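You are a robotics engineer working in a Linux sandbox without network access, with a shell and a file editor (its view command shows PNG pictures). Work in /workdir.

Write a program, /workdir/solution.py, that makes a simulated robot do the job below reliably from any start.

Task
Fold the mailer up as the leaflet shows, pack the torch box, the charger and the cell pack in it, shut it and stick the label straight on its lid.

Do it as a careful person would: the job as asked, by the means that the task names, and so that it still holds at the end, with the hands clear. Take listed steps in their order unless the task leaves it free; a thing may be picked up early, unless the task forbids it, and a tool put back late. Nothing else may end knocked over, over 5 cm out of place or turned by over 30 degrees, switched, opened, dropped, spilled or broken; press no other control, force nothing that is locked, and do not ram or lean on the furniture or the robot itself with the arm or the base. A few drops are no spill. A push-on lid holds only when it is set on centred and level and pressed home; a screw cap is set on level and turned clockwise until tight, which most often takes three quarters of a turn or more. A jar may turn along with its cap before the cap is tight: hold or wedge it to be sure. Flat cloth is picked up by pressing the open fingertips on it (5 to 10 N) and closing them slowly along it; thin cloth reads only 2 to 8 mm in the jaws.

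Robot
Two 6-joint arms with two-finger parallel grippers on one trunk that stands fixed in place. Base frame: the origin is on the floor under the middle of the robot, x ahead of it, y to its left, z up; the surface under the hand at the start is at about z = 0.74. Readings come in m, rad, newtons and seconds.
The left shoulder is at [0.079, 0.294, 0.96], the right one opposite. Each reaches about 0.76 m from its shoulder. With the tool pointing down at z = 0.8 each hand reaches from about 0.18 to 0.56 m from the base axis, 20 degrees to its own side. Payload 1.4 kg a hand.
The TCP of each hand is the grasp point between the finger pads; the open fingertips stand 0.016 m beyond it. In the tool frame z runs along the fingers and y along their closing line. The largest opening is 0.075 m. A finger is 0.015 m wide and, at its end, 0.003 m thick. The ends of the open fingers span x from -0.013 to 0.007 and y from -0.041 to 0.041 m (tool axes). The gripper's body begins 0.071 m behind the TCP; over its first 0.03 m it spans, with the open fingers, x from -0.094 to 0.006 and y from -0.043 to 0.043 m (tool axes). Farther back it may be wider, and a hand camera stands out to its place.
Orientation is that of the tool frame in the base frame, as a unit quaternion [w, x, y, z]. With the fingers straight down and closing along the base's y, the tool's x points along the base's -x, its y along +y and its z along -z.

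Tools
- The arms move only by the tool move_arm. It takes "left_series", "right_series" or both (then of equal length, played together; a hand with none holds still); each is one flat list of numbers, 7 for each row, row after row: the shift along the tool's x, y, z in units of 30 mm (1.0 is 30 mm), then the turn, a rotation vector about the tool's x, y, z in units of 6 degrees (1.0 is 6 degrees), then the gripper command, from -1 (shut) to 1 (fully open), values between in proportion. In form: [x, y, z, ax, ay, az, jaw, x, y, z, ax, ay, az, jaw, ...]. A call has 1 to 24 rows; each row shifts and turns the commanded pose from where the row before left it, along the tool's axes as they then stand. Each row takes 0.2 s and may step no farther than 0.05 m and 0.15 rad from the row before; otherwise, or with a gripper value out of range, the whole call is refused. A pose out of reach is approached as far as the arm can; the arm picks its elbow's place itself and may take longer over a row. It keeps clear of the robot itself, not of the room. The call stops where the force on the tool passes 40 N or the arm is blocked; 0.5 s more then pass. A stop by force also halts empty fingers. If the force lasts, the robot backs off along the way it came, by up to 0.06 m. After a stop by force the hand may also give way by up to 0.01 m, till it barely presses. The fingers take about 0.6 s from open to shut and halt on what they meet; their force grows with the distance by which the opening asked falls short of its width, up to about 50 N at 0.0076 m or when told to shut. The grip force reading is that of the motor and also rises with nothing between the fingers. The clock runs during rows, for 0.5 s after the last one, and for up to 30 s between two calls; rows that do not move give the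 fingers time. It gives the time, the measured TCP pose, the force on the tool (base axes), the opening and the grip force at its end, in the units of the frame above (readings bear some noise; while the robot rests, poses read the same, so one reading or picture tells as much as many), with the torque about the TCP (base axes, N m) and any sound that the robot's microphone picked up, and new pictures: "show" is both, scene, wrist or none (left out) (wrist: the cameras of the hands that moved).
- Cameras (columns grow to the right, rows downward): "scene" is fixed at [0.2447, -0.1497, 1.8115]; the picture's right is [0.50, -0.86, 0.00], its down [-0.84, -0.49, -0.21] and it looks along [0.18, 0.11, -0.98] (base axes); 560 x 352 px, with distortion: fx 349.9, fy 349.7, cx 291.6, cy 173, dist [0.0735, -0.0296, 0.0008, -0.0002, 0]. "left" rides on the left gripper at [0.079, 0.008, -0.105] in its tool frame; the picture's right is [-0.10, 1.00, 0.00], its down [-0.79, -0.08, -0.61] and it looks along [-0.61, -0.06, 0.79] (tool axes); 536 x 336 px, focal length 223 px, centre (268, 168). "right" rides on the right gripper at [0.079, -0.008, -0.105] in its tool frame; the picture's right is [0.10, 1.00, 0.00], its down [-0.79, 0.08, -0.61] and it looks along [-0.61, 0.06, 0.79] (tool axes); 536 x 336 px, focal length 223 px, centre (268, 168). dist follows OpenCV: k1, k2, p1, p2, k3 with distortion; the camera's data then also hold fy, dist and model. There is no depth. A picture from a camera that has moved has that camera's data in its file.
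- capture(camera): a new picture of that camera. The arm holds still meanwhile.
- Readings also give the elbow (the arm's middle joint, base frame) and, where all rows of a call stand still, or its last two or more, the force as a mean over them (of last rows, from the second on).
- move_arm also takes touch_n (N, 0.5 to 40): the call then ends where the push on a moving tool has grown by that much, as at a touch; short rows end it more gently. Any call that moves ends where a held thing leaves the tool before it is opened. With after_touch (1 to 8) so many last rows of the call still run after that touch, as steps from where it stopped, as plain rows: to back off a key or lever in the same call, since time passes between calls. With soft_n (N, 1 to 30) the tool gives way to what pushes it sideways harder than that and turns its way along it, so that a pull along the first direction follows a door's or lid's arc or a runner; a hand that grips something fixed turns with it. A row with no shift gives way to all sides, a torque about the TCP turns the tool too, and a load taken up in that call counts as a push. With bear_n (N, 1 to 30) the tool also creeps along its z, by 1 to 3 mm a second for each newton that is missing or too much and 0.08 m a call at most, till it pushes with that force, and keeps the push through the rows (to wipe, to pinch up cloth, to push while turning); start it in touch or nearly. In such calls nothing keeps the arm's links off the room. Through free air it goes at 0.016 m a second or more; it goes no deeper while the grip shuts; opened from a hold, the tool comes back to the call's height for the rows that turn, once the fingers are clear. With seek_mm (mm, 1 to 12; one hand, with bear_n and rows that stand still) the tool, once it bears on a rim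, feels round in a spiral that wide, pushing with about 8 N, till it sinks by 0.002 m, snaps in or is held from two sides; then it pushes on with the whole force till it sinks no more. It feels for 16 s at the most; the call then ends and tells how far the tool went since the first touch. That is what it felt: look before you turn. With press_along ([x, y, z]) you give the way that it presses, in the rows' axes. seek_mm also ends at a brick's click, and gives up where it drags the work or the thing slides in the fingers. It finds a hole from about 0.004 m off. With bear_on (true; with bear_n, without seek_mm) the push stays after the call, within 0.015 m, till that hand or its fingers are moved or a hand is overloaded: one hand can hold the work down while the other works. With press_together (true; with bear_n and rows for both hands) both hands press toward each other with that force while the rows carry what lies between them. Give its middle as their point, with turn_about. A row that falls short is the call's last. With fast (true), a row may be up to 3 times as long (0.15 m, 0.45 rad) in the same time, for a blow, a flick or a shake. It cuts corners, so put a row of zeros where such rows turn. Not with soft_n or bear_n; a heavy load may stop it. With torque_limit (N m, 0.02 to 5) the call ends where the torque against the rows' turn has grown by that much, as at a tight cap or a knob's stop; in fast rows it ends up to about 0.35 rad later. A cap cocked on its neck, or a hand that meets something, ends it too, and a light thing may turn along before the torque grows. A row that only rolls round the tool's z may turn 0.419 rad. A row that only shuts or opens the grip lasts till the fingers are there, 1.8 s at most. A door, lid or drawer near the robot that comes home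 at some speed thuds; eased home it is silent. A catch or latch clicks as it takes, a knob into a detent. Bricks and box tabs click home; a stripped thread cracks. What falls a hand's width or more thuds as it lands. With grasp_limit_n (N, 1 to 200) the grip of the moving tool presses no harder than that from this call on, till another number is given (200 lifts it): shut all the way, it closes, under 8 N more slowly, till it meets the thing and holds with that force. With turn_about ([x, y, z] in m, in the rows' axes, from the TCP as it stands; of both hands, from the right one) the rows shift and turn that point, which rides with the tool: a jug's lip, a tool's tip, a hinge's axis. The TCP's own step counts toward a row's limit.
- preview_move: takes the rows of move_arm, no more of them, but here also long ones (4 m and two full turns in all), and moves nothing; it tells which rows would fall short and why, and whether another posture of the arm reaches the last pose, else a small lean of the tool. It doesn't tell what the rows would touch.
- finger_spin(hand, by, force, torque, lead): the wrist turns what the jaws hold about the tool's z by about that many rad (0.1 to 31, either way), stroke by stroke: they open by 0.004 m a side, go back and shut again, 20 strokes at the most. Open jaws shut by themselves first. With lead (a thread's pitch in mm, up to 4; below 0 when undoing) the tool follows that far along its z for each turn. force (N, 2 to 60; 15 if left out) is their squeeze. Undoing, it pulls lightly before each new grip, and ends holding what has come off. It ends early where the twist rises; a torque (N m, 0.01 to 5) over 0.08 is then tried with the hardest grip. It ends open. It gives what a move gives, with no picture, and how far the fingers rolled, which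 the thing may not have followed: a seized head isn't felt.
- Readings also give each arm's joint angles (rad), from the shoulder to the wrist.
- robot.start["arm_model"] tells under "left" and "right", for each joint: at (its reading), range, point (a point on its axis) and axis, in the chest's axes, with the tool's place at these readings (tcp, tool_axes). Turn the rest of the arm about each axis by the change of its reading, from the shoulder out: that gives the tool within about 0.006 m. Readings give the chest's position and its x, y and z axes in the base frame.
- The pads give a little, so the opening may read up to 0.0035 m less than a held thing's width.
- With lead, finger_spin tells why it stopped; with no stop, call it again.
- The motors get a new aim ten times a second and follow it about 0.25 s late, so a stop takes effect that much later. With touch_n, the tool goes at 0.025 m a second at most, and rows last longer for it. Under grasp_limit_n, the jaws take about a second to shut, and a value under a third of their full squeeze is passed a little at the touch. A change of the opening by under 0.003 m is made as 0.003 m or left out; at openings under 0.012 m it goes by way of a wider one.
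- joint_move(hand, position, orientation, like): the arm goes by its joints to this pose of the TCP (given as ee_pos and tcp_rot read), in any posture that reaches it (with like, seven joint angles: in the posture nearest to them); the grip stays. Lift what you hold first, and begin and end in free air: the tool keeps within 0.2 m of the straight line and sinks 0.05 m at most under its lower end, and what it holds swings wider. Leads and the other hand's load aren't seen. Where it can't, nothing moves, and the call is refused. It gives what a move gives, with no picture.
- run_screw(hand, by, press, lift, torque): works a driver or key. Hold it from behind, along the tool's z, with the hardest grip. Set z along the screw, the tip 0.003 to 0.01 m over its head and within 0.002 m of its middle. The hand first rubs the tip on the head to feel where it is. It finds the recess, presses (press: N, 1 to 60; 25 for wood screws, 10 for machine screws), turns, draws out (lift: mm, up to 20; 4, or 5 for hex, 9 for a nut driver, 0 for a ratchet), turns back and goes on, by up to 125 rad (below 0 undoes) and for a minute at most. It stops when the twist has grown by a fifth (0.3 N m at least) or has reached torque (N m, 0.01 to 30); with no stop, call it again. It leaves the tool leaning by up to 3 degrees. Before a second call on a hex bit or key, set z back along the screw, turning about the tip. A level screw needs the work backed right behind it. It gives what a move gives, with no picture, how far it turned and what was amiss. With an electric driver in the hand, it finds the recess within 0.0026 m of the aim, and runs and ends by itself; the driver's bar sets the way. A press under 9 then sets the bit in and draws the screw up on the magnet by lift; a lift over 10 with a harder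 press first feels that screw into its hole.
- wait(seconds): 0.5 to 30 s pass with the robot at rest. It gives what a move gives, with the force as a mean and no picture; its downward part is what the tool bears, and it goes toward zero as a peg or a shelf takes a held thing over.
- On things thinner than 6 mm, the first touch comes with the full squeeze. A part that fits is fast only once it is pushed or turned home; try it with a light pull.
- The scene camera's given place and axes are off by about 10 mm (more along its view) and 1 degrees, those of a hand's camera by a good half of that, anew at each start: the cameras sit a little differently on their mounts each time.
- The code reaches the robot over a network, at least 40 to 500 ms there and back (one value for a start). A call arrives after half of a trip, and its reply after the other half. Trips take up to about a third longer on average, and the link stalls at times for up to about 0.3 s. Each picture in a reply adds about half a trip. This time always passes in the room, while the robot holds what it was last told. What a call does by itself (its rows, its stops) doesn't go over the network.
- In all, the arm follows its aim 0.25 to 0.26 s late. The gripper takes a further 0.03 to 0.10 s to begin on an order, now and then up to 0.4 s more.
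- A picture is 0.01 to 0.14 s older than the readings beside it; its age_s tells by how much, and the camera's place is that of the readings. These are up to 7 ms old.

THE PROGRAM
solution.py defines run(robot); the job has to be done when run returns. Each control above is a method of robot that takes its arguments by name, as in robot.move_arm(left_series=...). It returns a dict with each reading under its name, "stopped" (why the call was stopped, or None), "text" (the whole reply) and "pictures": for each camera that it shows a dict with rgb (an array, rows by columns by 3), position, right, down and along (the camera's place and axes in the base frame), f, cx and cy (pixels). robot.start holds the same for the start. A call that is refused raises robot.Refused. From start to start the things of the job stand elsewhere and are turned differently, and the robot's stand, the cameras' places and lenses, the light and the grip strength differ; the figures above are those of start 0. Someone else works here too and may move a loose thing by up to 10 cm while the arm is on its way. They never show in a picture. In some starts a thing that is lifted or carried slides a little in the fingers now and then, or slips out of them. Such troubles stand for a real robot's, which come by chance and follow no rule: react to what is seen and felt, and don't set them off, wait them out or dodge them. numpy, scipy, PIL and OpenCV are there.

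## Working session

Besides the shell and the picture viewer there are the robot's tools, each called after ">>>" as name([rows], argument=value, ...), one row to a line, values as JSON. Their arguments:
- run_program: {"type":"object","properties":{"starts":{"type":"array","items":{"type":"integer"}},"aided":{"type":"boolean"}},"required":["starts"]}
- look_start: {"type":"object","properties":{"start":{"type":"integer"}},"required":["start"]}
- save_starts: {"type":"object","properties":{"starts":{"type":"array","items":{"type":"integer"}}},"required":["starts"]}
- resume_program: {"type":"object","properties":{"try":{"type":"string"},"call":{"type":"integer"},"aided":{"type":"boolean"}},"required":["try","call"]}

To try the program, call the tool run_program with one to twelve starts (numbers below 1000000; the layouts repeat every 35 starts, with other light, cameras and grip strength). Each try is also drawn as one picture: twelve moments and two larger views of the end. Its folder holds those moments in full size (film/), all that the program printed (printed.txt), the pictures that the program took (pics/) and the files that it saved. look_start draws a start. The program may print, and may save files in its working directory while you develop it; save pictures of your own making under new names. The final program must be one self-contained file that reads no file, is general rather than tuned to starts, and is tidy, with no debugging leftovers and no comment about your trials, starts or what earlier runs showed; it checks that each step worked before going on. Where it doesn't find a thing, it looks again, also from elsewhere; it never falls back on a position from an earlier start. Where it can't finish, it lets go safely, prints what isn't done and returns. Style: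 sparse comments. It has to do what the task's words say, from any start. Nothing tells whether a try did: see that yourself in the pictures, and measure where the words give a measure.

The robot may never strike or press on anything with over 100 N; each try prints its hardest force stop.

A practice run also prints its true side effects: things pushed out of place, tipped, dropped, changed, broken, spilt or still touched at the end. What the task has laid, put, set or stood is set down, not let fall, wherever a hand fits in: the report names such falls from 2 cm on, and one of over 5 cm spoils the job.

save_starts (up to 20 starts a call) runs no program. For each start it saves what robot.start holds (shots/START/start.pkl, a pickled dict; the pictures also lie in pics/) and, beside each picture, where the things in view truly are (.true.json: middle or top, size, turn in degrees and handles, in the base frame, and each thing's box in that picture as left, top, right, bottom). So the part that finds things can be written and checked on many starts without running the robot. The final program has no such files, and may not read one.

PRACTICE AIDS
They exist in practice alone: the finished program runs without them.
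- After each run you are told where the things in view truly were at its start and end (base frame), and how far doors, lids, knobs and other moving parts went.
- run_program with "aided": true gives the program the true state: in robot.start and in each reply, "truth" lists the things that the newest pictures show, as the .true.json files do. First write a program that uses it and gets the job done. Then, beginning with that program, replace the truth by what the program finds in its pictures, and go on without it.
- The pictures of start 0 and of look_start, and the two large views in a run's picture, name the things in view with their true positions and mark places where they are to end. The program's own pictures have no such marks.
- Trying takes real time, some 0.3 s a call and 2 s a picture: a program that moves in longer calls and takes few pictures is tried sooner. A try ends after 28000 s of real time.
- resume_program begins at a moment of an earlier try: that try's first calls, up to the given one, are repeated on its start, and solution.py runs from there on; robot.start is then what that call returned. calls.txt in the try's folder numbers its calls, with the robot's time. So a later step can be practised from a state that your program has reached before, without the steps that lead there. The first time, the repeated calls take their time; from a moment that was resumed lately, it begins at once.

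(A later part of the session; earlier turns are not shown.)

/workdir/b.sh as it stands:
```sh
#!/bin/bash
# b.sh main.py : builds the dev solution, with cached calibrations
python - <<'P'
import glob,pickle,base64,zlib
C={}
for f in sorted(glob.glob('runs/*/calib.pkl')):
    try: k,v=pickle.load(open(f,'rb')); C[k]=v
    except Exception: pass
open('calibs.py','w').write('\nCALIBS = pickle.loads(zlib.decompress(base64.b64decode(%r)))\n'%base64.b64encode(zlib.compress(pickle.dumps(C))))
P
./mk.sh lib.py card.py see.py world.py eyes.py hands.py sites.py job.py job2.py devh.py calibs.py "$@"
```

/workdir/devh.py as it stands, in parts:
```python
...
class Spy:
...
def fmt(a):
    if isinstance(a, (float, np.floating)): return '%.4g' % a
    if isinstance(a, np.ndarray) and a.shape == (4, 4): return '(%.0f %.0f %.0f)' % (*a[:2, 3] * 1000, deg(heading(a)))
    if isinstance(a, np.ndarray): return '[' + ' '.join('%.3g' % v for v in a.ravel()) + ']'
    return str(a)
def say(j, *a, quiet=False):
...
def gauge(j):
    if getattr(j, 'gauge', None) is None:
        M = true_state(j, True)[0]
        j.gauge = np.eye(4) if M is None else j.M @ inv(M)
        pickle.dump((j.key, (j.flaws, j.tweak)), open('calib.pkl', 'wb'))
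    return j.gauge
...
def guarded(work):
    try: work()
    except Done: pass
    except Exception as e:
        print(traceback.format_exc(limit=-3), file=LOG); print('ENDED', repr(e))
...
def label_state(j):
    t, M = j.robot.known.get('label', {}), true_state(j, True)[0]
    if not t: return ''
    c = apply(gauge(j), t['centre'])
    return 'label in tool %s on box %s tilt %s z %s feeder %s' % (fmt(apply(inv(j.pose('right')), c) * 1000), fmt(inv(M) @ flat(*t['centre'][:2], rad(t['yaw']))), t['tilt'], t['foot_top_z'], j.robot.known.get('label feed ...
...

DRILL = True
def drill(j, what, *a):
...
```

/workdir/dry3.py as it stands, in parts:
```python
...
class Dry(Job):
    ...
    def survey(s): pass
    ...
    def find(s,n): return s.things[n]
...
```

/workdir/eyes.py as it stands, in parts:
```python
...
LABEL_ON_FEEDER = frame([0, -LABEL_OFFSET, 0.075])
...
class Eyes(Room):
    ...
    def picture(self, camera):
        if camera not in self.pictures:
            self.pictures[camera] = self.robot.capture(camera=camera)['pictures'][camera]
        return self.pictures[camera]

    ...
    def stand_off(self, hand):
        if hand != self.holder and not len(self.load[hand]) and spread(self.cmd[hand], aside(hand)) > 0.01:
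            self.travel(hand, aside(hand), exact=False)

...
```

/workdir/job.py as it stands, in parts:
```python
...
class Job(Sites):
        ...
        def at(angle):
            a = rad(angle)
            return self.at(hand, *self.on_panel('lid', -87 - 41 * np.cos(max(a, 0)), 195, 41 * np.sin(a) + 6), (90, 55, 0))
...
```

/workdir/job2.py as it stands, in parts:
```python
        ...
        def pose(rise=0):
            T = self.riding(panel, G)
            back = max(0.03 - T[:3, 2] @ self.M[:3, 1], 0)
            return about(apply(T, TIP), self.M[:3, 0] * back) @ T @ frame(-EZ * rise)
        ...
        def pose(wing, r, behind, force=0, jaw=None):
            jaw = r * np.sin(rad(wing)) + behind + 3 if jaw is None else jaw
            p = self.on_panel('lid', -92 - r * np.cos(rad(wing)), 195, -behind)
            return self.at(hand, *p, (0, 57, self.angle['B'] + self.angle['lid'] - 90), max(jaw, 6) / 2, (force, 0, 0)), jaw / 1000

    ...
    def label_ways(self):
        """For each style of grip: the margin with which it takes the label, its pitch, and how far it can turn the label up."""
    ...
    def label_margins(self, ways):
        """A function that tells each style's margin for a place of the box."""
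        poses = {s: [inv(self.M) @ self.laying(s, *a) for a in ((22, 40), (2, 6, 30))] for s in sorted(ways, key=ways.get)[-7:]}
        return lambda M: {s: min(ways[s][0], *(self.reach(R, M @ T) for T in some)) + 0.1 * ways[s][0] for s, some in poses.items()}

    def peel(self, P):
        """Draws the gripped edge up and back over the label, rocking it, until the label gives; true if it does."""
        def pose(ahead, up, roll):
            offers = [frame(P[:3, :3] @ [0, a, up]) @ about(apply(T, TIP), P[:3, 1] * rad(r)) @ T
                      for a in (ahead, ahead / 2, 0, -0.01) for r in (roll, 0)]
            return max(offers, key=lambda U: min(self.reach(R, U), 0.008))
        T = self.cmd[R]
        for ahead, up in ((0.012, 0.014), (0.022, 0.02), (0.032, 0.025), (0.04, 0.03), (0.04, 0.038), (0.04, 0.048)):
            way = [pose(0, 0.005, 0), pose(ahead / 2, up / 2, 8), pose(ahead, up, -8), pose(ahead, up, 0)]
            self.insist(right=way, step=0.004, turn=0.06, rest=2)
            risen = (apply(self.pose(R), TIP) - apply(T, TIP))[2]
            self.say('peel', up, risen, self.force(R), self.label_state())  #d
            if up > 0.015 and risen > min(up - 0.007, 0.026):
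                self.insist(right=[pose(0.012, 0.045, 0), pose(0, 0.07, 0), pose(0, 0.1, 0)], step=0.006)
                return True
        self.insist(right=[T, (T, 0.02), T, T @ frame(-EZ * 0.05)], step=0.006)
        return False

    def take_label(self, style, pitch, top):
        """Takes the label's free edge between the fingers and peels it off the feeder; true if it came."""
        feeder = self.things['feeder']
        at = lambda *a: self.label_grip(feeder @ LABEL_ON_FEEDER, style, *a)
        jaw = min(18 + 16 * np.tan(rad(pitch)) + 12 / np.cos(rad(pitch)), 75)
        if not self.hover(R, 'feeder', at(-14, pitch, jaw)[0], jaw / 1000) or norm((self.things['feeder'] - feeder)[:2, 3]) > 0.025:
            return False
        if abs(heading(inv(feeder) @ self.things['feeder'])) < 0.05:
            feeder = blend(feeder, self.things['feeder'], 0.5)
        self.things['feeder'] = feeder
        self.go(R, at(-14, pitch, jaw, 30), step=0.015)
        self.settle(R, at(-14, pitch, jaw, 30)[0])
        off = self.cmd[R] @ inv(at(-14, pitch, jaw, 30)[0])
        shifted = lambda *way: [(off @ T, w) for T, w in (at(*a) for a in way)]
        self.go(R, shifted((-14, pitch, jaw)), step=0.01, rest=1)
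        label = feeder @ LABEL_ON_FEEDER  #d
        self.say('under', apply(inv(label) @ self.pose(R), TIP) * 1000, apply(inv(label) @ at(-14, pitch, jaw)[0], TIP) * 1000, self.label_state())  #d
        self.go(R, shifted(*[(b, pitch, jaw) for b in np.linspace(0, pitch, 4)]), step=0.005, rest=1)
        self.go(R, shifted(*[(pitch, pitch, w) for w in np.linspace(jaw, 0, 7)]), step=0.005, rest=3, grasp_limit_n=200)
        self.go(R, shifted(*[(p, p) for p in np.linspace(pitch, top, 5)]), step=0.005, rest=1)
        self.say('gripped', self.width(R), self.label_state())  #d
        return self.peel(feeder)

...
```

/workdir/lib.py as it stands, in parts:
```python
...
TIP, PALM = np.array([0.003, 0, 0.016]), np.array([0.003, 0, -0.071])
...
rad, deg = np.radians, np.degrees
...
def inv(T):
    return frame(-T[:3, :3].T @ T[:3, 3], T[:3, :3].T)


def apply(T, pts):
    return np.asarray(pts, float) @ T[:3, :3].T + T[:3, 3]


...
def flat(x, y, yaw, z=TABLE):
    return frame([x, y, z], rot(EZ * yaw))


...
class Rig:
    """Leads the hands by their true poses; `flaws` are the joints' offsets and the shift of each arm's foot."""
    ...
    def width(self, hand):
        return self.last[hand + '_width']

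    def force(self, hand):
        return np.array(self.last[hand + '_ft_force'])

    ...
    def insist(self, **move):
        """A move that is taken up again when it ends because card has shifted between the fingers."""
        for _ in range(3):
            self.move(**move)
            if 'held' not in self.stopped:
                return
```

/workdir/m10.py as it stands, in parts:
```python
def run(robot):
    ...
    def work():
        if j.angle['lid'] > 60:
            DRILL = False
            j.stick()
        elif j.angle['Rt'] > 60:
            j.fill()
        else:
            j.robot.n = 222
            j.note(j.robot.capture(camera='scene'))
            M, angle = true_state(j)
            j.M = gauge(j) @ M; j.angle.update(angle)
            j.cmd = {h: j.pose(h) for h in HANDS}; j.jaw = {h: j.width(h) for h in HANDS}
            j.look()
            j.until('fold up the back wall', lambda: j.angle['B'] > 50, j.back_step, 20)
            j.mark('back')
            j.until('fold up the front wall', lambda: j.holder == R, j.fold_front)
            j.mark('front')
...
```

>>> run_program(starts=[53,57,59,62], aided=false)

```text
start 53: the program ran to its end; ended at 1080 s after 596 calls; force stops 1, the hardest at 40 N; side effects: none; picture: runs/118_start53/film.png
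truly, at the start (base frame, m): mailer middle [0.443, 0.072, 0.741], turned -90.0 degrees; torch box middle [0.426, 0.403, 0.753], turned 162.0 degrees; mailer inside top [0.447, 0.072, 0.743], turned -90.0 degrees; charger middle [0.6, 0.338, 0.751], turned -118.0 degrees; cell pack middle [0.365, -0.263, 0.752], turned 63.0 degrees; label middle [0.65, -0.271, 0.815], turned -91.0 degrees; mailer right front ear middle [0.35, -0.05, 0.741], turned to -0.0 degrees (shut 90.0, open 0.0); mailer right wall top middle [0.441, -0.093, 0.741], turned to 0.0 degrees (shut 90.0, open 0.0); mailer right outer wall middle [0.442, -0.058, 0.741], turned to 0.0 degrees (shut 90.0, open 0.0); mailer right inner wall middle [0.441, -0.127, 0.741], turned to 0.0 degrees (shut 90.0, open 0.0); mailer front wall middle [0.35, 0.072, 0.741], turned to 0.0 degrees (shut 90.0, open 0.0); mailer left front ear middle [0.352, 0.195, 0.741], turned to -0.0 degrees (shut 90.0, open 0.0); mailer right back ear middle [0.533, -0.051, 0.741], turned to 0.0 degrees (shut 90.0, open 0.0); mailer left outer wall middle [0.444, 0.202, 0.741], turned to 0.0 degrees (shut 90.0, open 0.0); mailer left wall top middle [0.444, 0.237, 0.741], turned to 0.0 degrees (shut 90.0, open 0.0); mailer left inner wall middle [0.444, 0.271, 0.741], turned to 0.0 degrees (shut 90.0, open 0.0)
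truly, at the end (base frame, m): label middle [0.415, 0.03, 0.804], turned -88.0 degrees; mailer left wall top middle [0.41, 0.13, 0.805], turned to 87.7 degrees (shut 90.0, open 0.0); mailer left outer wall middle [0.41, 0.133, 0.773], turned to 89.6 degrees (shut 90.0, open 0.0); mailer left lid wing middle [0.41, 0.12, 0.779], turned to 94.2 degrees (shut 90.0, open 0.0); black lead middle [0.424, 0.595, 0.743]; mailer right wall top middle [0.412, -0.06, 0.805], turned to 88.0 degrees (shut 90.0, open 0.0); mailer right outer wall middle [0.412, -0.064, 0.773], turned to 89.6 degrees (shut 90.0, open 0.0); mailer right inner wall middle [0.412, -0.057, 0.774], turned to 91.3 degrees (shut 90.0, open 0.0); black plug middle [0.536, 0.567, 0.746], turned -90.0 degrees; mailer right lid wing middle [0.412, -0.05, 0.779], turned to 94.3 degrees (shut 90.0, open 0.0); mailer lid middle [0.411, 0.035, 0.802], turned to 91.0 degrees (shut 90.0, open 0.0); mailer front wall middle [0.349, 0.034, 0.773], turned to 89.2 degrees (shut 90.0, open 0.0); black plug middle [0.536, 0.623, 0.746], turned -90.0 degrees; mailer back wall middle [0.472, 0.036, 0.773], turned to 91.2 degrees (shut 90.0, open 0.0); label feeder middle [0.686, -0.271, 0.777], turned -91.0 degrees; green plug middle [0.536, 0.682, 0.746], turned -90.0 degrees
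truly, parts that move: mailer right front ear turns from 90 (shut) to 0 (open) degrees: -0 at the start, -0 to 172 on the way, 89.5 at the end; mailer right wall top turns from 90 (shut) to 0 (open) degrees: 0 at the start, 0 to 99.3 on the way, 88 at the end; mailer right outer wall turns from 90 (shut) to 0 (open) degrees: 0 at the start, -0.2 to 90.4 on the way, 89.6 at the end; mailer right inner wall turns from 90 (shut) to 0 (open) degrees: 0 at the start, 0 to 110.3 on the way, 91.3 at the end; mailer front wall turns from 90 (shut) to 0 (open) degrees: 0 at the start, 0 to 124.2 on the way, 89.2 at the end; mailer left front ear turns from 90 (shut) to 0 (open) degrees: -0 at the start, -0 to 172 on the way, 89.5 at the end; mailer right back ear turns from 90 (shut) to 0 (open) degrees: 0 at the start, -1.2 to 172 on the way, 89.6 at the end; mailer left outer wall turns from 90 (shut) to 0 (open) degrees: 0 at the start, 0 to 90.4 on the way, 89.6 at the end

start 57: the program ran to its end; ended at 1152 s after 642 calls; force stops 1, the hardest at 40 N; side effects: none; picture: runs/118_start57/film.png
truly, at the start (base frame, m): mailer middle [0.443, 0.151, 0.741], turned -87.0 degrees; torch box middle [0.314, 0.396, 0.753], turned 9.0 degrees; mailer inside top [0.447, 0.151, 0.743], turned -87.0 degrees; charger middle [0.406, 0.528, 0.751], turned 101.0 degrees; cell pack middle [0.351, -0.099, 0.752], turned -84.0 degrees; label middle [0.591, -0.224, 0.815], turned -88.0 degrees; mailer left front ear middle [0.344, 0.267, 0.741], turned to -0.0 degrees (shut 90.0, open 0.0); mailer right front ear middle [0.359, 0.023, 0.741], turned to -0.0 degrees (shut 90.0, open 0.0); mailer front wall middle [0.35, 0.145, 0.741], turned to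 0.0 degrees (shut 90.0, open 0.0); mailer left outer wall middle [0.435, 0.281, 0.741], turned to 0.0 degrees (shut 90.0, open 0.0); mailer left wall top middle [0.433, 0.315, 0.741], turned to 0.0 degrees (shut 90.0, open 0.0); mailer left inner wall middle [0.431, 0.35, 0.741], turned to 0.0 degrees (shut 90.0, open 0.0); mailer right outer wall middle [0.451, 0.021, 0.741], turned to 0.0 degrees (shut 90.0, open 0.0); mailer right wall top middle [0.453, -0.014, 0.741], turned to 0.0 degrees (shut 90.0, open 0.0); mailer right inner wall middle [0.455, -0.048, 0.741], turned to 0.0 degrees (shut 90.0, open 0.0); mailer left back ear middle [0.527, 0.279, 0.741], turned to 0.0 degrees (shut 90.0, open 0.0)
truly, at the end (base frame, m): label middle [0.703, -0.196, 0.815], turned -90.0 degrees; mailer left wall top middle [0.42, 0.111, 0.805], turned to 85.9 degrees (shut 90.0, open 0.0); mailer left outer wall middle [0.421, 0.114, 0.773], turned to 89.6 degrees (shut 90.0, open 0.0); mailer left inner wall middle [0.42, 0.107, 0.774], turned to 93.4 degrees (shut 90.0, open 0.0); mailer left lid wing middle [0.42, 0.099, 0.779], turned to 98.2 degrees (shut 90.0, open 0.0); mailer right wall top middle [0.413, -0.079, 0.805], turned to 88.0 degrees (shut 90.0, open 0.0); mailer right outer wall middle [0.413, -0.083, 0.773], turned to 89.6 degrees (shut 90.0, open 0.0); mailer right inner wall middle [0.414, -0.075, 0.774], turned to 91.3 degrees (shut 90.0, open 0.0); mailer right lid wing middle [0.414, -0.069, 0.779], turned to 94.5 degrees (shut 90.0, open 0.0); mailer front wall middle [0.355, 0.018, 0.773], turned to 89.2 degrees (shut 90.0, open 0.0); mailer lid middle [0.417, 0.016, 0.802], turned to 91.0 degrees (shut 90.0, open 0.0); black lead middle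 [0.374, 0.695, 0.743]; black plug middle [0.486, 0.667, 0.746], turned -90.0 degrees; mailer back wall middle [0.478, 0.014, 0.773], turned to 91.1 degrees (shut 90.0, open 0.0)
truly, parts that move: mailer left front ear turns from 90 (shut) to 0 (open) degrees: -0 at the start, -0 to 171.4 on the way, 89.6 at the end; mailer right front ear turns from 90 (shut) to 0 (open) degrees: -0 at the start, -0 to 172 on the way, 89.5 at the end; mailer front wall turns from 90 (shut) to 0 (open) degrees: 0 at the start, 0 to 124.2 on the way, 89.2 at the end; mailer left outer wall turns from 90 (shut) to 0 (open) degrees: 0 at the start, 0 to 90.5 on the way, 89.6 at the end; mailer left wall top turns from 90 (shut) to 0 (open) degrees: 0 at the start, 0 to 87 on the way, 85.9 at the end; mailer left inner wall turns from 90 (shut) to 0 (open) degrees: 0 at the start, 0 to 120.4 on the way, 93.4 at the end; mailer right outer wall turns from 90 (shut) to 0 (open) degrees: 0 at the start, -0.1 to 90.4 on the way, 89.6 at the end; mailer right wall top turns from 90 (shut) to 0 (open) degrees: 0 at the start, 0 to 99.4 on the way, 88 at the end
Stopped: could not stick the label on. Not done: stick the label straight on

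start 59: the program ran to its end; ended at 1054 s after 565 calls; force stops 0; side effects: none; picture: runs/118_start59/film.png
truly, at the start (base frame, m): mailer middle [0.369, -0.032, 0.741], turned -81.0 degrees; torch box middle [0.56, 0.34, 0.753], turned -120.0 degrees; mailer inside top [0.373, -0.031, 0.743], turned -81.0 degrees; charger middle [0.346, 0.305, 0.751], turned 153.0 degrees; cell pack middle [0.392, -0.453, 0.752], turned 84.0 degrees; label middle [0.541, -0.419, 0.815], turned -82.0 degrees; mailer left outer wall middle [0.349, 0.097, 0.741], turned to 0.0 degrees (shut 90.0, open 0.0); mailer left wall top middle [0.343, 0.131, 0.741], turned to 0.0 degrees (shut 90.0, open 0.0); mailer left front ear middle [0.259, 0.074, 0.741], turned to -0.0 degrees (shut 90.0, open 0.0); mailer left inner wall middle [0.337, 0.165, 0.741], turned to 0.0 degrees (shut 90.0, open 0.0); mailer left back ear middle [0.44, 0.104, 0.741], turned to 0.0 degrees (shut 90.0, open 0.0); mailer front wall middle [0.278, -0.047, 0.741], turned to 0.0 degrees (shut 90.0, open 0.0); mailer back wall middle [0.461, -0.017, 0.741], turned to -0.0 degrees (shut 90.0, open 0.0); mailer right front ear middle [0.298, -0.167, 0.741], turned to -0.0 degrees (shut 90.0, open 0.0); mailer right outer wall middle [0.39, -0.16, 0.741], turned to 0.0 degrees (shut 90.0, open 0.0); mailer right wall top middle [0.396, -0.194, 0.741], turned to 0.0 degrees (shut 90.0, open 0.0)
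truly, at the end (base frame, m): label middle [0.422, 0.013, 0.805], turned -92.0 degrees; black lead middle [0.374, 0.495, 0.743]; black plug middle [0.486, 0.467, 0.746], turned -90.0 degrees; mailer left wall top middle [0.416, 0.111, 0.805], turned to 87.9 degrees (shut 90.0, open 0.0); black plug middle [0.486, 0.523, 0.746], turned -90.0 degrees; mailer left outer wall middle [0.416, 0.114, 0.773], turned to 89.6 degrees (shut 90.0, open 0.0); label feeder middle [0.576, -0.414, 0.777], turned -82.0 degrees; mailer left inner wall middle [0.416, 0.107, 0.774], turned to 91.4 degrees (shut 90.0, open 0.0); mailer left lid wing middle [0.416, 0.101, 0.779], turned to 94.2 degrees (shut 90.0, open 0.0); mailer right wall top middle [0.414, -0.079, 0.805], turned to 88.3 degrees (shut 90.0, open 0.0); mailer right outer wall middle [0.414, -0.083, 0.773], turned to 89.6 degrees (shut 90.0, open 0.0); green plug middle [0.486, 0.582, 0.746], turned -90.0 degrees; mailer right lid wing middle [0.414, -0.069, 0.779], turned to 94.7 degrees (shut 90.0, open 0.0); mailer front wall middle [0.353, 0.017, 0.773], turned to 89.2 degrees (shut 90.0, open 0.0); mailer lid middle [0.415, 0.016, 0.802], turned to 91.1 degrees (shut 90.0, open 0.0); mailer back wall middle [0.476, 0.015, 0.773], turned to 91.1 degrees (shut 90.0, open 0.0)
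truly, parts that move: mailer left outer wall turns from 90 (shut) to 0 (open) degrees: 0 at the start, 0 to 90.4 on the way, 89.6 at the end; mailer left wall top turns from 90 (shut) to 0 (open) degrees: 0 at the start, -0.1 to 99.2 on the way, 87.9 at the end; mailer left front ear turns from 90 (shut) to 0 (open) degrees: -0 at the start, -0 to 171.7 on the way, 89.6 at the end; mailer left inner wall turns from 90 (shut) to 0 (open) degrees: 0 at the start, 0 to 109.7 on the way, 91.4 at the end; mailer left back ear turns from 90 (shut) to 0 (open) degrees: 0 at the start, -1.9 to 172 on the way, 89.6 at the end; mailer front wall turns from 90 (shut) to 0 (open) degrees: 0 at the start, 0 to 125.2 on the way, 89.2 at the end; mailer back wall turns from 90 (shut) to 0 (open) degrees: -0 at the start, -0 to 135.8 on the way, 91.1 at the end; mailer right front ear turns from 90 (shut) to 0 (open) degrees: -0 at the start, -0 to 172 on the way, 89.5 at the end

start 62: the program ran to its end; ended at 1002 s after 579 calls; force stops 0; side effects: none; picture: runs/118_start62/film.png
truly, at the start (base frame, m): mailer middle [0.466, 0.104, 0.741], turned -80.0 degrees; torch box middle [0.672, 0.36, 0.753], turned -74.0 degrees; mailer inside top [0.47, 0.105, 0.743], turned -80.0 degrees; charger middle [0.38, 0.397, 0.751], turned -151.0 degrees; cell pack middle [0.49, -0.269, 0.752], turned 3.0 degrees; label middle [0.632, -0.164, 0.815], turned -73.0 degrees; black lead middle [0.424, 0.645, 0.743]; black plug middle [0.536, 0.617, 0.746], turned -90.0 degrees; black plug middle [0.536, 0.673, 0.746], turned -90.0 degrees; mailer left inner wall middle [0.431, 0.3, 0.741], turned to 0.0 degrees (shut 90.0, open 0.0); green plug middle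 [0.536, 0.732, 0.746], turned -90.0 degrees; mailer left wall top middle [0.437, 0.267, 0.741], turned to 0.0 degrees (shut 90.0, open 0.0); mailer left front ear middle [0.354, 0.209, 0.741], turned to -0.0 degrees (shut 90.0, open 0.0); mailer left outer wall middle [0.443, 0.232, 0.741], turned to 0.0 degrees (shut 90.0, open 0.0)
truly, at the end (base frame, m): label middle [0.421, -0.013, 0.804], turned -95.0 degrees; mailer left wall top middle [0.43, 0.086, 0.805], turned to 89.9 degrees (shut 90.0, open 0.0); mailer left outer wall middle [0.43, 0.089, 0.773], turned to 89.6 degrees (shut 90.0, open 0.0); mailer left inner wall middle [0.429, 0.082, 0.774], turned to 89.4 degrees (shut 90.0, open 0.0); mailer right wall top middle [0.413, -0.104, 0.805], turned to 87.5 degrees (shut 90.0, open 0.0); mailer left lid wing middle [0.429, 0.076, 0.779], turned to 94.4 degrees (shut 90.0, open 0.0); mailer right outer wall middle [0.413, -0.107, 0.773], turned to 89.6 degrees (shut 90.0, open 0.0); mailer right inner wall middle [0.414, -0.1, 0.774], turned to 91.8 degrees (shut 90.0, open 0.0); mailer right lid wing middle [0.415, -0.094, 0.779], turned to 93.5 degrees (shut 90.0, open 0.0); black lead middle [0.424, 0.645, 0.743]; mailer front wall middle [0.36, -0.004, 0.773], turned to 89.4 degrees (shut 90.0, open 0.0); mailer lid middle [0.422, -0.009, 0.802], turned to 91.2 degrees (shut 90.0, open 0.0); black plug middle [0.536, 0.617, 0.746], turned -90.0 degrees; mailer back wall middle [0.482, -0.014, 0.773], turned to 91.0 degrees (shut 90.0, open 0.0); black plug middle [0.536, 0.673, 0.746], turned -90.0 degrees
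truly, parts that move: mailer left inner wall turns from 90 (shut) to 0 (open) degrees: 0 at the start, 0 to 108.2 on the way, 89.4 at the end; mailer left wall top turns from 90 (shut) to 0 (open) degrees: 0 at the start, 0 to 99.4 on the way, 89.9 at the end; mailer left front ear turns from 90 (shut) to 0 (open) degrees: -0 at the start, -0 to 170.6 on the way, 89.5 at the end; mailer left outer wall turns from 90 (shut) to 0 (open) degrees: 0 at the start, 0 to 90.4 on the way, 89.6 at the end; mailer left back ear turns from 90 (shut) to 0 (open) degrees: 0 at the start, -2.3 to 172 on the way, 89.6 at the end; mailer front wall turns from 90 (shut) to 0 (open) degrees: 0 at the start, 0 to 125 on the way, 89.4 at the end; mailer left lid wing turns from 90 (shut) to 0 (open) degrees: 0 at the start, -2.4 to 172 on the way, 94.4 at the end; mailer back wall turns from 90 (shut) to 0 (open) degrees: -0 at the start, -0 to 136.1 on the way, 91 at the end
```

```bash
cd /workdir; ls -d runs/* | tail -4; for d in $(ls -d runs/* | tail -4); do echo "== $d"; cat $d/printed.txt | cut -c1-200; cmp $d/solution.py solution.py; done; python - <<'P'
import cv2,glob,numpy as np
ims=[cv2.imread(d+'/film.png') for d in sorted(glob.glob('runs/*'))[-4:]]
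ims=[cv2.resize(i[int(i.shape[0]*0.55):],(1000,int(1000*(i.shape[0]-int(i.shape[0]*0.55))/i.shape[1]))) for i in ims]
cv2.imwrite('v/a.png',np.vstack(ims))
P
```

```text
runs/118_start53
runs/118_start57
runs/118_start59
runs/118_start62
== runs/118_start53
== runs/118_start57
Stopped: could not stick the label on. Not done: stick the label straight on
== runs/118_start59
== runs/118_start62
```

View /workdir/v/a.png

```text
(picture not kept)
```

```bash
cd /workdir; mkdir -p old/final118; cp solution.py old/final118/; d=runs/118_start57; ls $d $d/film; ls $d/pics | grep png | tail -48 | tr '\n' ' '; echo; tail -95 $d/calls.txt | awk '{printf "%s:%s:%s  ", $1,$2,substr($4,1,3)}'
```

```text
runs/118_start57:
calls.txt
film
film.png
pics
printed.txt
solution.py

runs/118_start57/film:
00_0s.png
01_104s.png
02_246s.png
03_396s.png
04_512s.png
05_633s.png
06_773s.png
07_852s.png
08_901s.png
09_994s.png
10_1090s.png
11_1152s.png
523_scene.png 524_left.png 525_right.png 530_scene.png 531_left.png 532_right.png 540_scene.png 541_left.png 542_right.png 547_scene.png 548_left.png 549_right.png 551_right.png 552_scene.png 570_scene.png 571_left.png 572_right.png 574_scene.png 575_left.png 576_right.png 579_right.png 580_scene.png 594_scene.png 595_left.png 596_right.png 598_scene.png 599_left.png 600_right.png 603_right.png 604_scene.png 619_scene.png 620_left.png 621_right.png 624_scene.png 625_left.png 626_right.png 629_right.png 644_scene.png 645_left.png 646_right.png 649_scene.png 650_left.png 651_right.png 654_right.png 655_scene.png 669_scene.png 670_left.png 671_right.png 
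548:963.8:mov  549:964.6:mov  550:965.4:mov  551:967.0:mov  552:969.4:mov  553:972.0:mov  554:974.8:mov  555:978.4:mov  556:982.6:mov  557:986.5:mov  558:987.5:mov  559:993.2:mov  560:994.2:mov  561:994.2:cap  562:994.4:cap  563:994.6:cap  564:1000.7:mov  565:1000.8:cap  566:1001.0:cap  567:1001.2:cap  568:1007.4:mov  569:1008.4:mov  570:1008.5:cap  571:1008.6:cap  572:1010.1:mov  573:1011.0:mov  574:1011.7:mov  575:1013.1:mov  576:1015.5:mov  577:1018.1:mov  578:1020.8:mov  579:1024.4:mov  580:1028.4:mov  581:1032.2:mov  582:1033.2:mov  583:1036.8:mov  584:1040.2:mov  585:1041.2:mov  586:1041.3:cap  587:1041.5:cap  588:1041.6:cap  589:1045.7:mov  590:1048.7:mov  591:1048.8:cap  592:1049.0:cap  593:1049.2:cap  594:1058.0:mov  595:1059.0:mov  596:1059.0:cap  597:1060.4:mov  598:1061.2:mov  599:1062.0:mov  600:1063.4:mov  601:1065.8:mov  602:1068.4:mov  603:1071.0:mov  604:1073.8:mov  605:1077.0:mov  606:1080.8:mov  607:1081.8:mov  608:1085.7:mov  609:1089.3:mov  610:1090.3:mov  611:1090.4:cap  612:1090.6:cap  613:1090.7:cap  614:1095.5:mov  615:1099.1:mov  616:1099.2:cap  617:1099.4:cap  618:1099.6:cap  619:1107.5:mov  620:1108.5:mov  621:1108.5:cap  622:1108.7:cap  623:1110.0:mov  624:1110.8:mov  625:1111.6:mov  626:1113.2:mov  627:1115.6:mov  628:1118.2:mov  629:1120.4:mov  630:1124.0:mov  631:1128.0:mov  632:1131.6:mov  633:1132.7:mov  634:1136.5:mov  635:1137.5:mov  636:1137.6:cap  637:1137.7:cap  638:1137.9:cap  639:1141.3:mov  640:1144.7:mov  641:1146.9:mov  642:1151.6:mov  
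```

View /workdir/runs/118_start57/film.png

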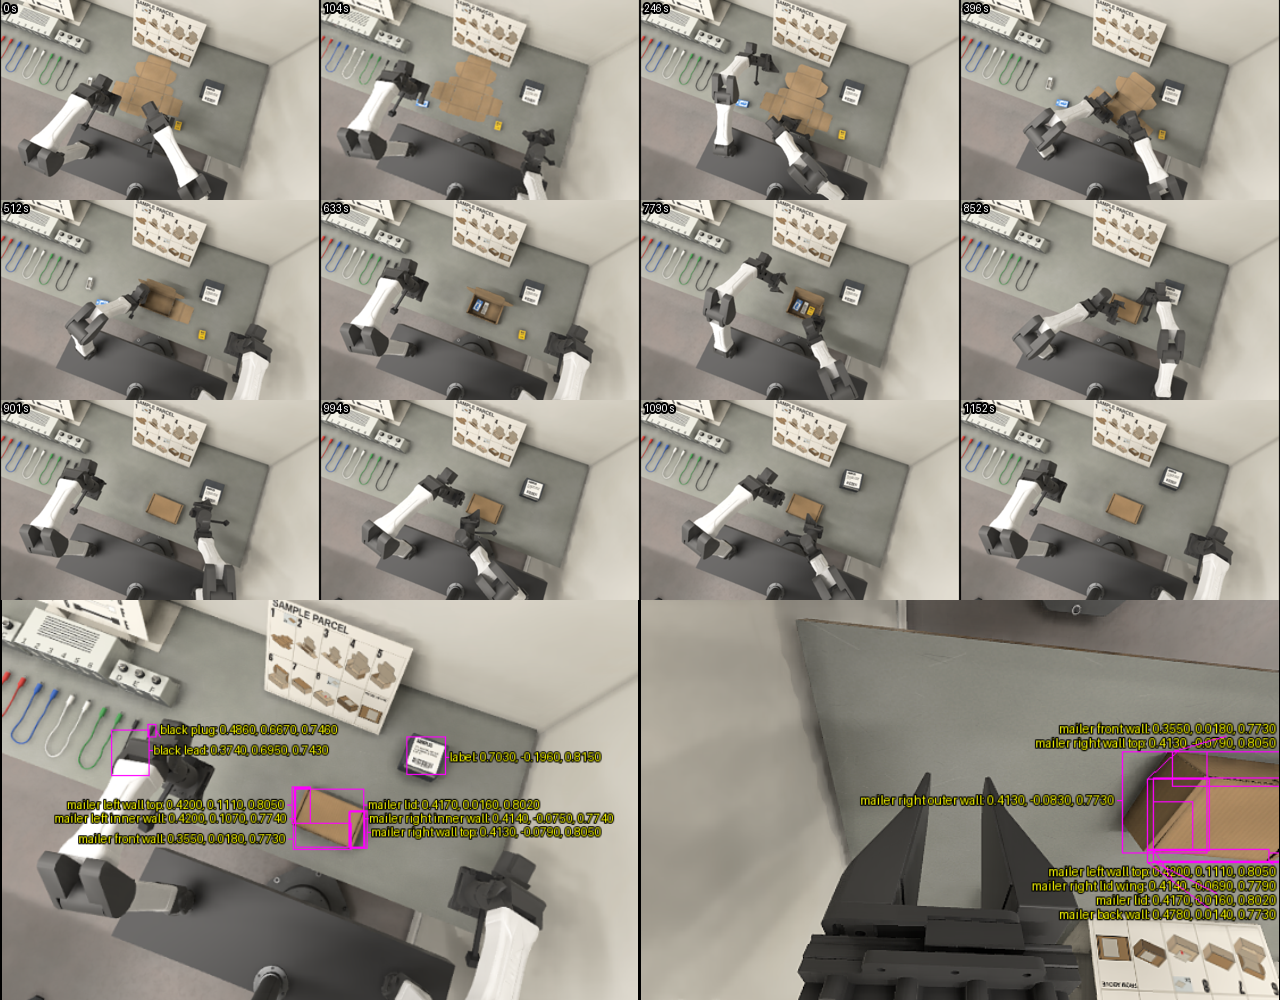

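```bash
cd /workdir; d=runs/118_start57; sed -n 505,562p $d/calls.txt | awk '{printf "%s:%s:%s  ", $1,$2,substr($4,1,3)}'; echo; cat $d/pics/551_right.json | head -c 600; echo; python - <<'P'
import cv2,numpy as np
d='runs/118_start57/pics/'
ims=[]
for n in ('547','552','570','574','594','619','644','669'):
    i=cv2.imread(d+n+'_scene.png')[100:210,320:430]; i=cv2.resize(i,(268,268),interpolation=cv2.INTER_CUBIC); cv2.putText(i,n,(3,14),0,.5,(0,0,255),1); ims.append(i)
top=np.vstack([np.hstack(ims[:4]),np.hstack(ims[4:])])
h=[np.ascontiguousarray(cv2.imread(d+n+'_right.png')[::-1,::-1]) for n in ('551','579')]
cv2.imwrite('v/a.png',np.vstack([top,np.hstack(h)]))
P
```

```text
505:880.9:mov  506:882.0:mov  507:882.0:cap  508:882.2:cap  509:882.3:cap  510:884.4:mov  511:887.4:mov  512:889.4:mov  513:894.2:mov  514:894.3:cap  515:894.6:cap  516:894.8:cap  517:901.0:mov  518:901.1:cap  519:901.2:cap  520:902.6:mov  521:903.4:mov  522:905.0:mov  523:907.4:mov  524:910.0:mov  525:912.6:mov  526:916.2:mov  527:920.5:mov  528:925.7:mov  529:928.9:mov  530:931.9:mov  531:935.8:mov  532:939.2:mov  533:940.2:mov  534:944.4:mov  535:947.6:mov  536:948.6:mov  537:948.6:cap  538:948.8:cap  539:949.0:cap  540:954.6:mov  541:954.7:cap  542:954.9:cap  543:955.1:cap  544:961.2:mov  545:962.3:mov  546:962.3:cap  547:962.5:cap  548:963.8:mov  549:964.6:mov  550:965.4:mov  551:967.0:mov  552:969.4:mov  553:972.0:mov  554:974.8:mov  555:978.4:mov  556:982.6:mov  557:986.5:mov  558:987.5:mov  559:993.2:mov  560:994.2:mov  561:994.2:cap  562:994.4:cap  
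{"position": [0.4589, -0.3027, 0.925], "right": [-0.5765, -0.1055, -0.8103], "down": [-0.6656, 0.6358, 0.3908], "along": [0.474, 0.7647, -0.4367], "f": 223.4, "cx": 268.0, "cy": 168.0, "age_s": 0.036}
```

View /workdir/v/a.png

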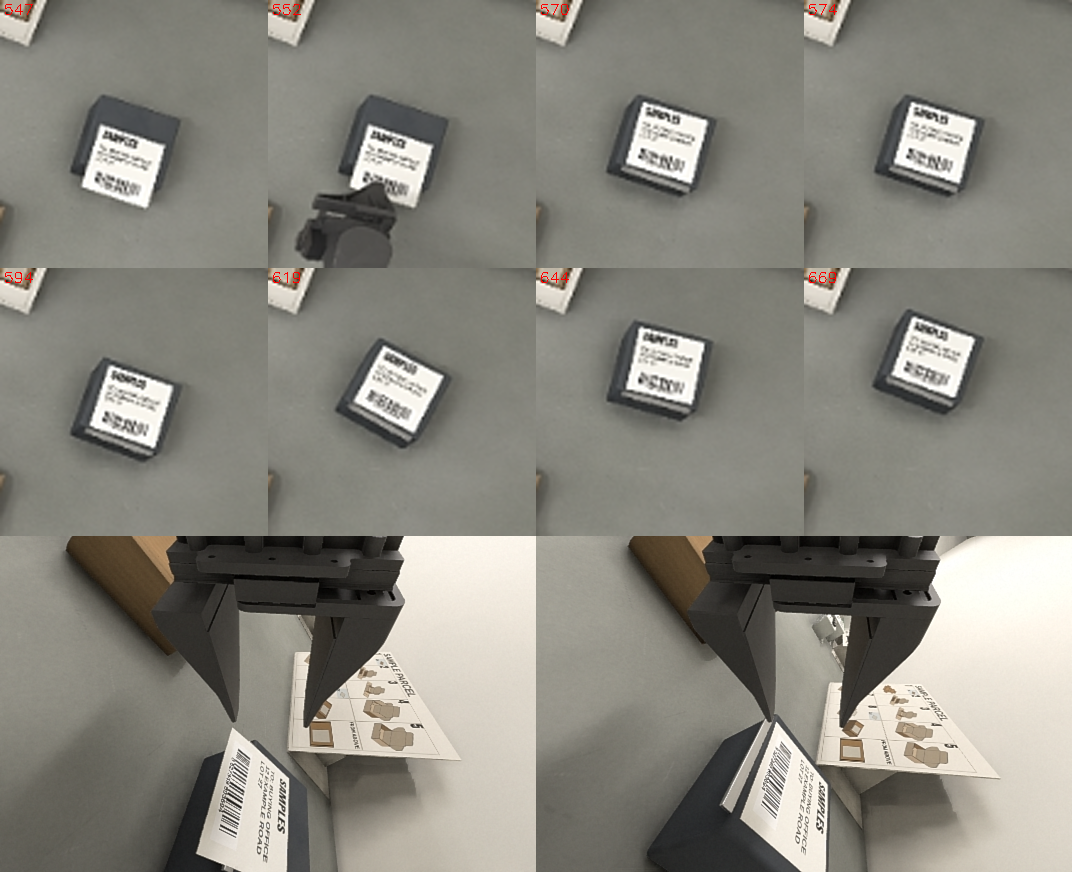

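```bash
cd /workdir; python - <<'P'
def sub(f,a,b):
    s=open(f).read(); assert s.count(a)==1,(f,a,s.count(a)); open(f,'w').write(s.replace(a,b))
sub('job2.py',"""        for ahead, up in ((0.012, 0.014), (0.022, 0.02), (0.032, 0.025), (0.04, 0.03), (0.04, 0.038), (0.04, 0.048)):
            way = [pose(0, 0.005, 0), pose(ahead / 2, up / 2, 8), pose(ahead, up, -8), pose(ahead, up, 0)]
            self.insist(right=way, step=0.004, turn=0.06, rest=2)
""","""        for ahead, up in ((0.012, 0.014), (0.022, 0.02), (0.022, 0.029), (0.02, 0.038), (0.016, 0.048)):
            rock = [pose(0, 0.005, 0), pose(ahead / 2, up / 2, 8), pose(ahead, up, -8)] if up < 0.025 else []
            self.insist(right=rock + [pose(ahead, up, 0)], step=0.004, turn=0.06, rest=2)
""")
sub('job2.py',"self.say('peel', up, risen, self.force(R), self.label_state())  #d","self.say('peel', up, risen, apply(inv(P @ LABEL_ON_FEEDER) @ self.pose(R), TIP) * 1000, self.force(R), self.label_state())  #d")
sub('job2.py',"self.say('gripped', self.width(R), self.label_state())  #d","self.say('gripped', *[apply(inv(label) @ U, TIP) * 1000 for U in (self.pose(R), self.cmd[R], at(top, top)[0])], self.label_state())  #d")
sub('devh.py',"DRILL = True","DRILL = False")
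P
cat > m11.py <<'P'

def run(robot):
    self = j = Job(Spy(robot))
    def state(j):
        t = j.robot.known.get('label'); c = apply(gauge(j), t['centre'])
        if not hasattr(j, 'P0'): j.P0 = gauge(j) @ flat(*t['centre'][:2], rad(t['yaw']), 0.815)
        return 'tool %s at %s t%s top %.0f' % (fmt(np.round(apply(inv(j.pose(R)), c) * 1000)), fmt(np.round(apply(inv(j.P0), c) * 1000)), t['tilt'], t['foot_top_z'][1] * 1000 - 815) + ' fd %s' % (j.robot.known.get('label feeder', {}).get('centre'),)
    Rig.label_state = state
    def work():
        j.survey()
        ways = self.label_ways(); margins = self.label_margins(ways)
        site, _ = j.site('packing', lambda M: max(margins(M).values()))
        margins = margins(site)
        style = max(margins, key=margins.get)
        for _ in range(3):
            j.stand_off(R); j.find('feeder')
            self.say('label', style, *ways[style][1:], margins[style])
            if j.take_label(style, *ways[style][1:]):
                j.picture(R); j.picture('scene'); j.say('END', j.label_state()); break
    guarded(work)
P
./b.sh m11.py
```

```text
built
```

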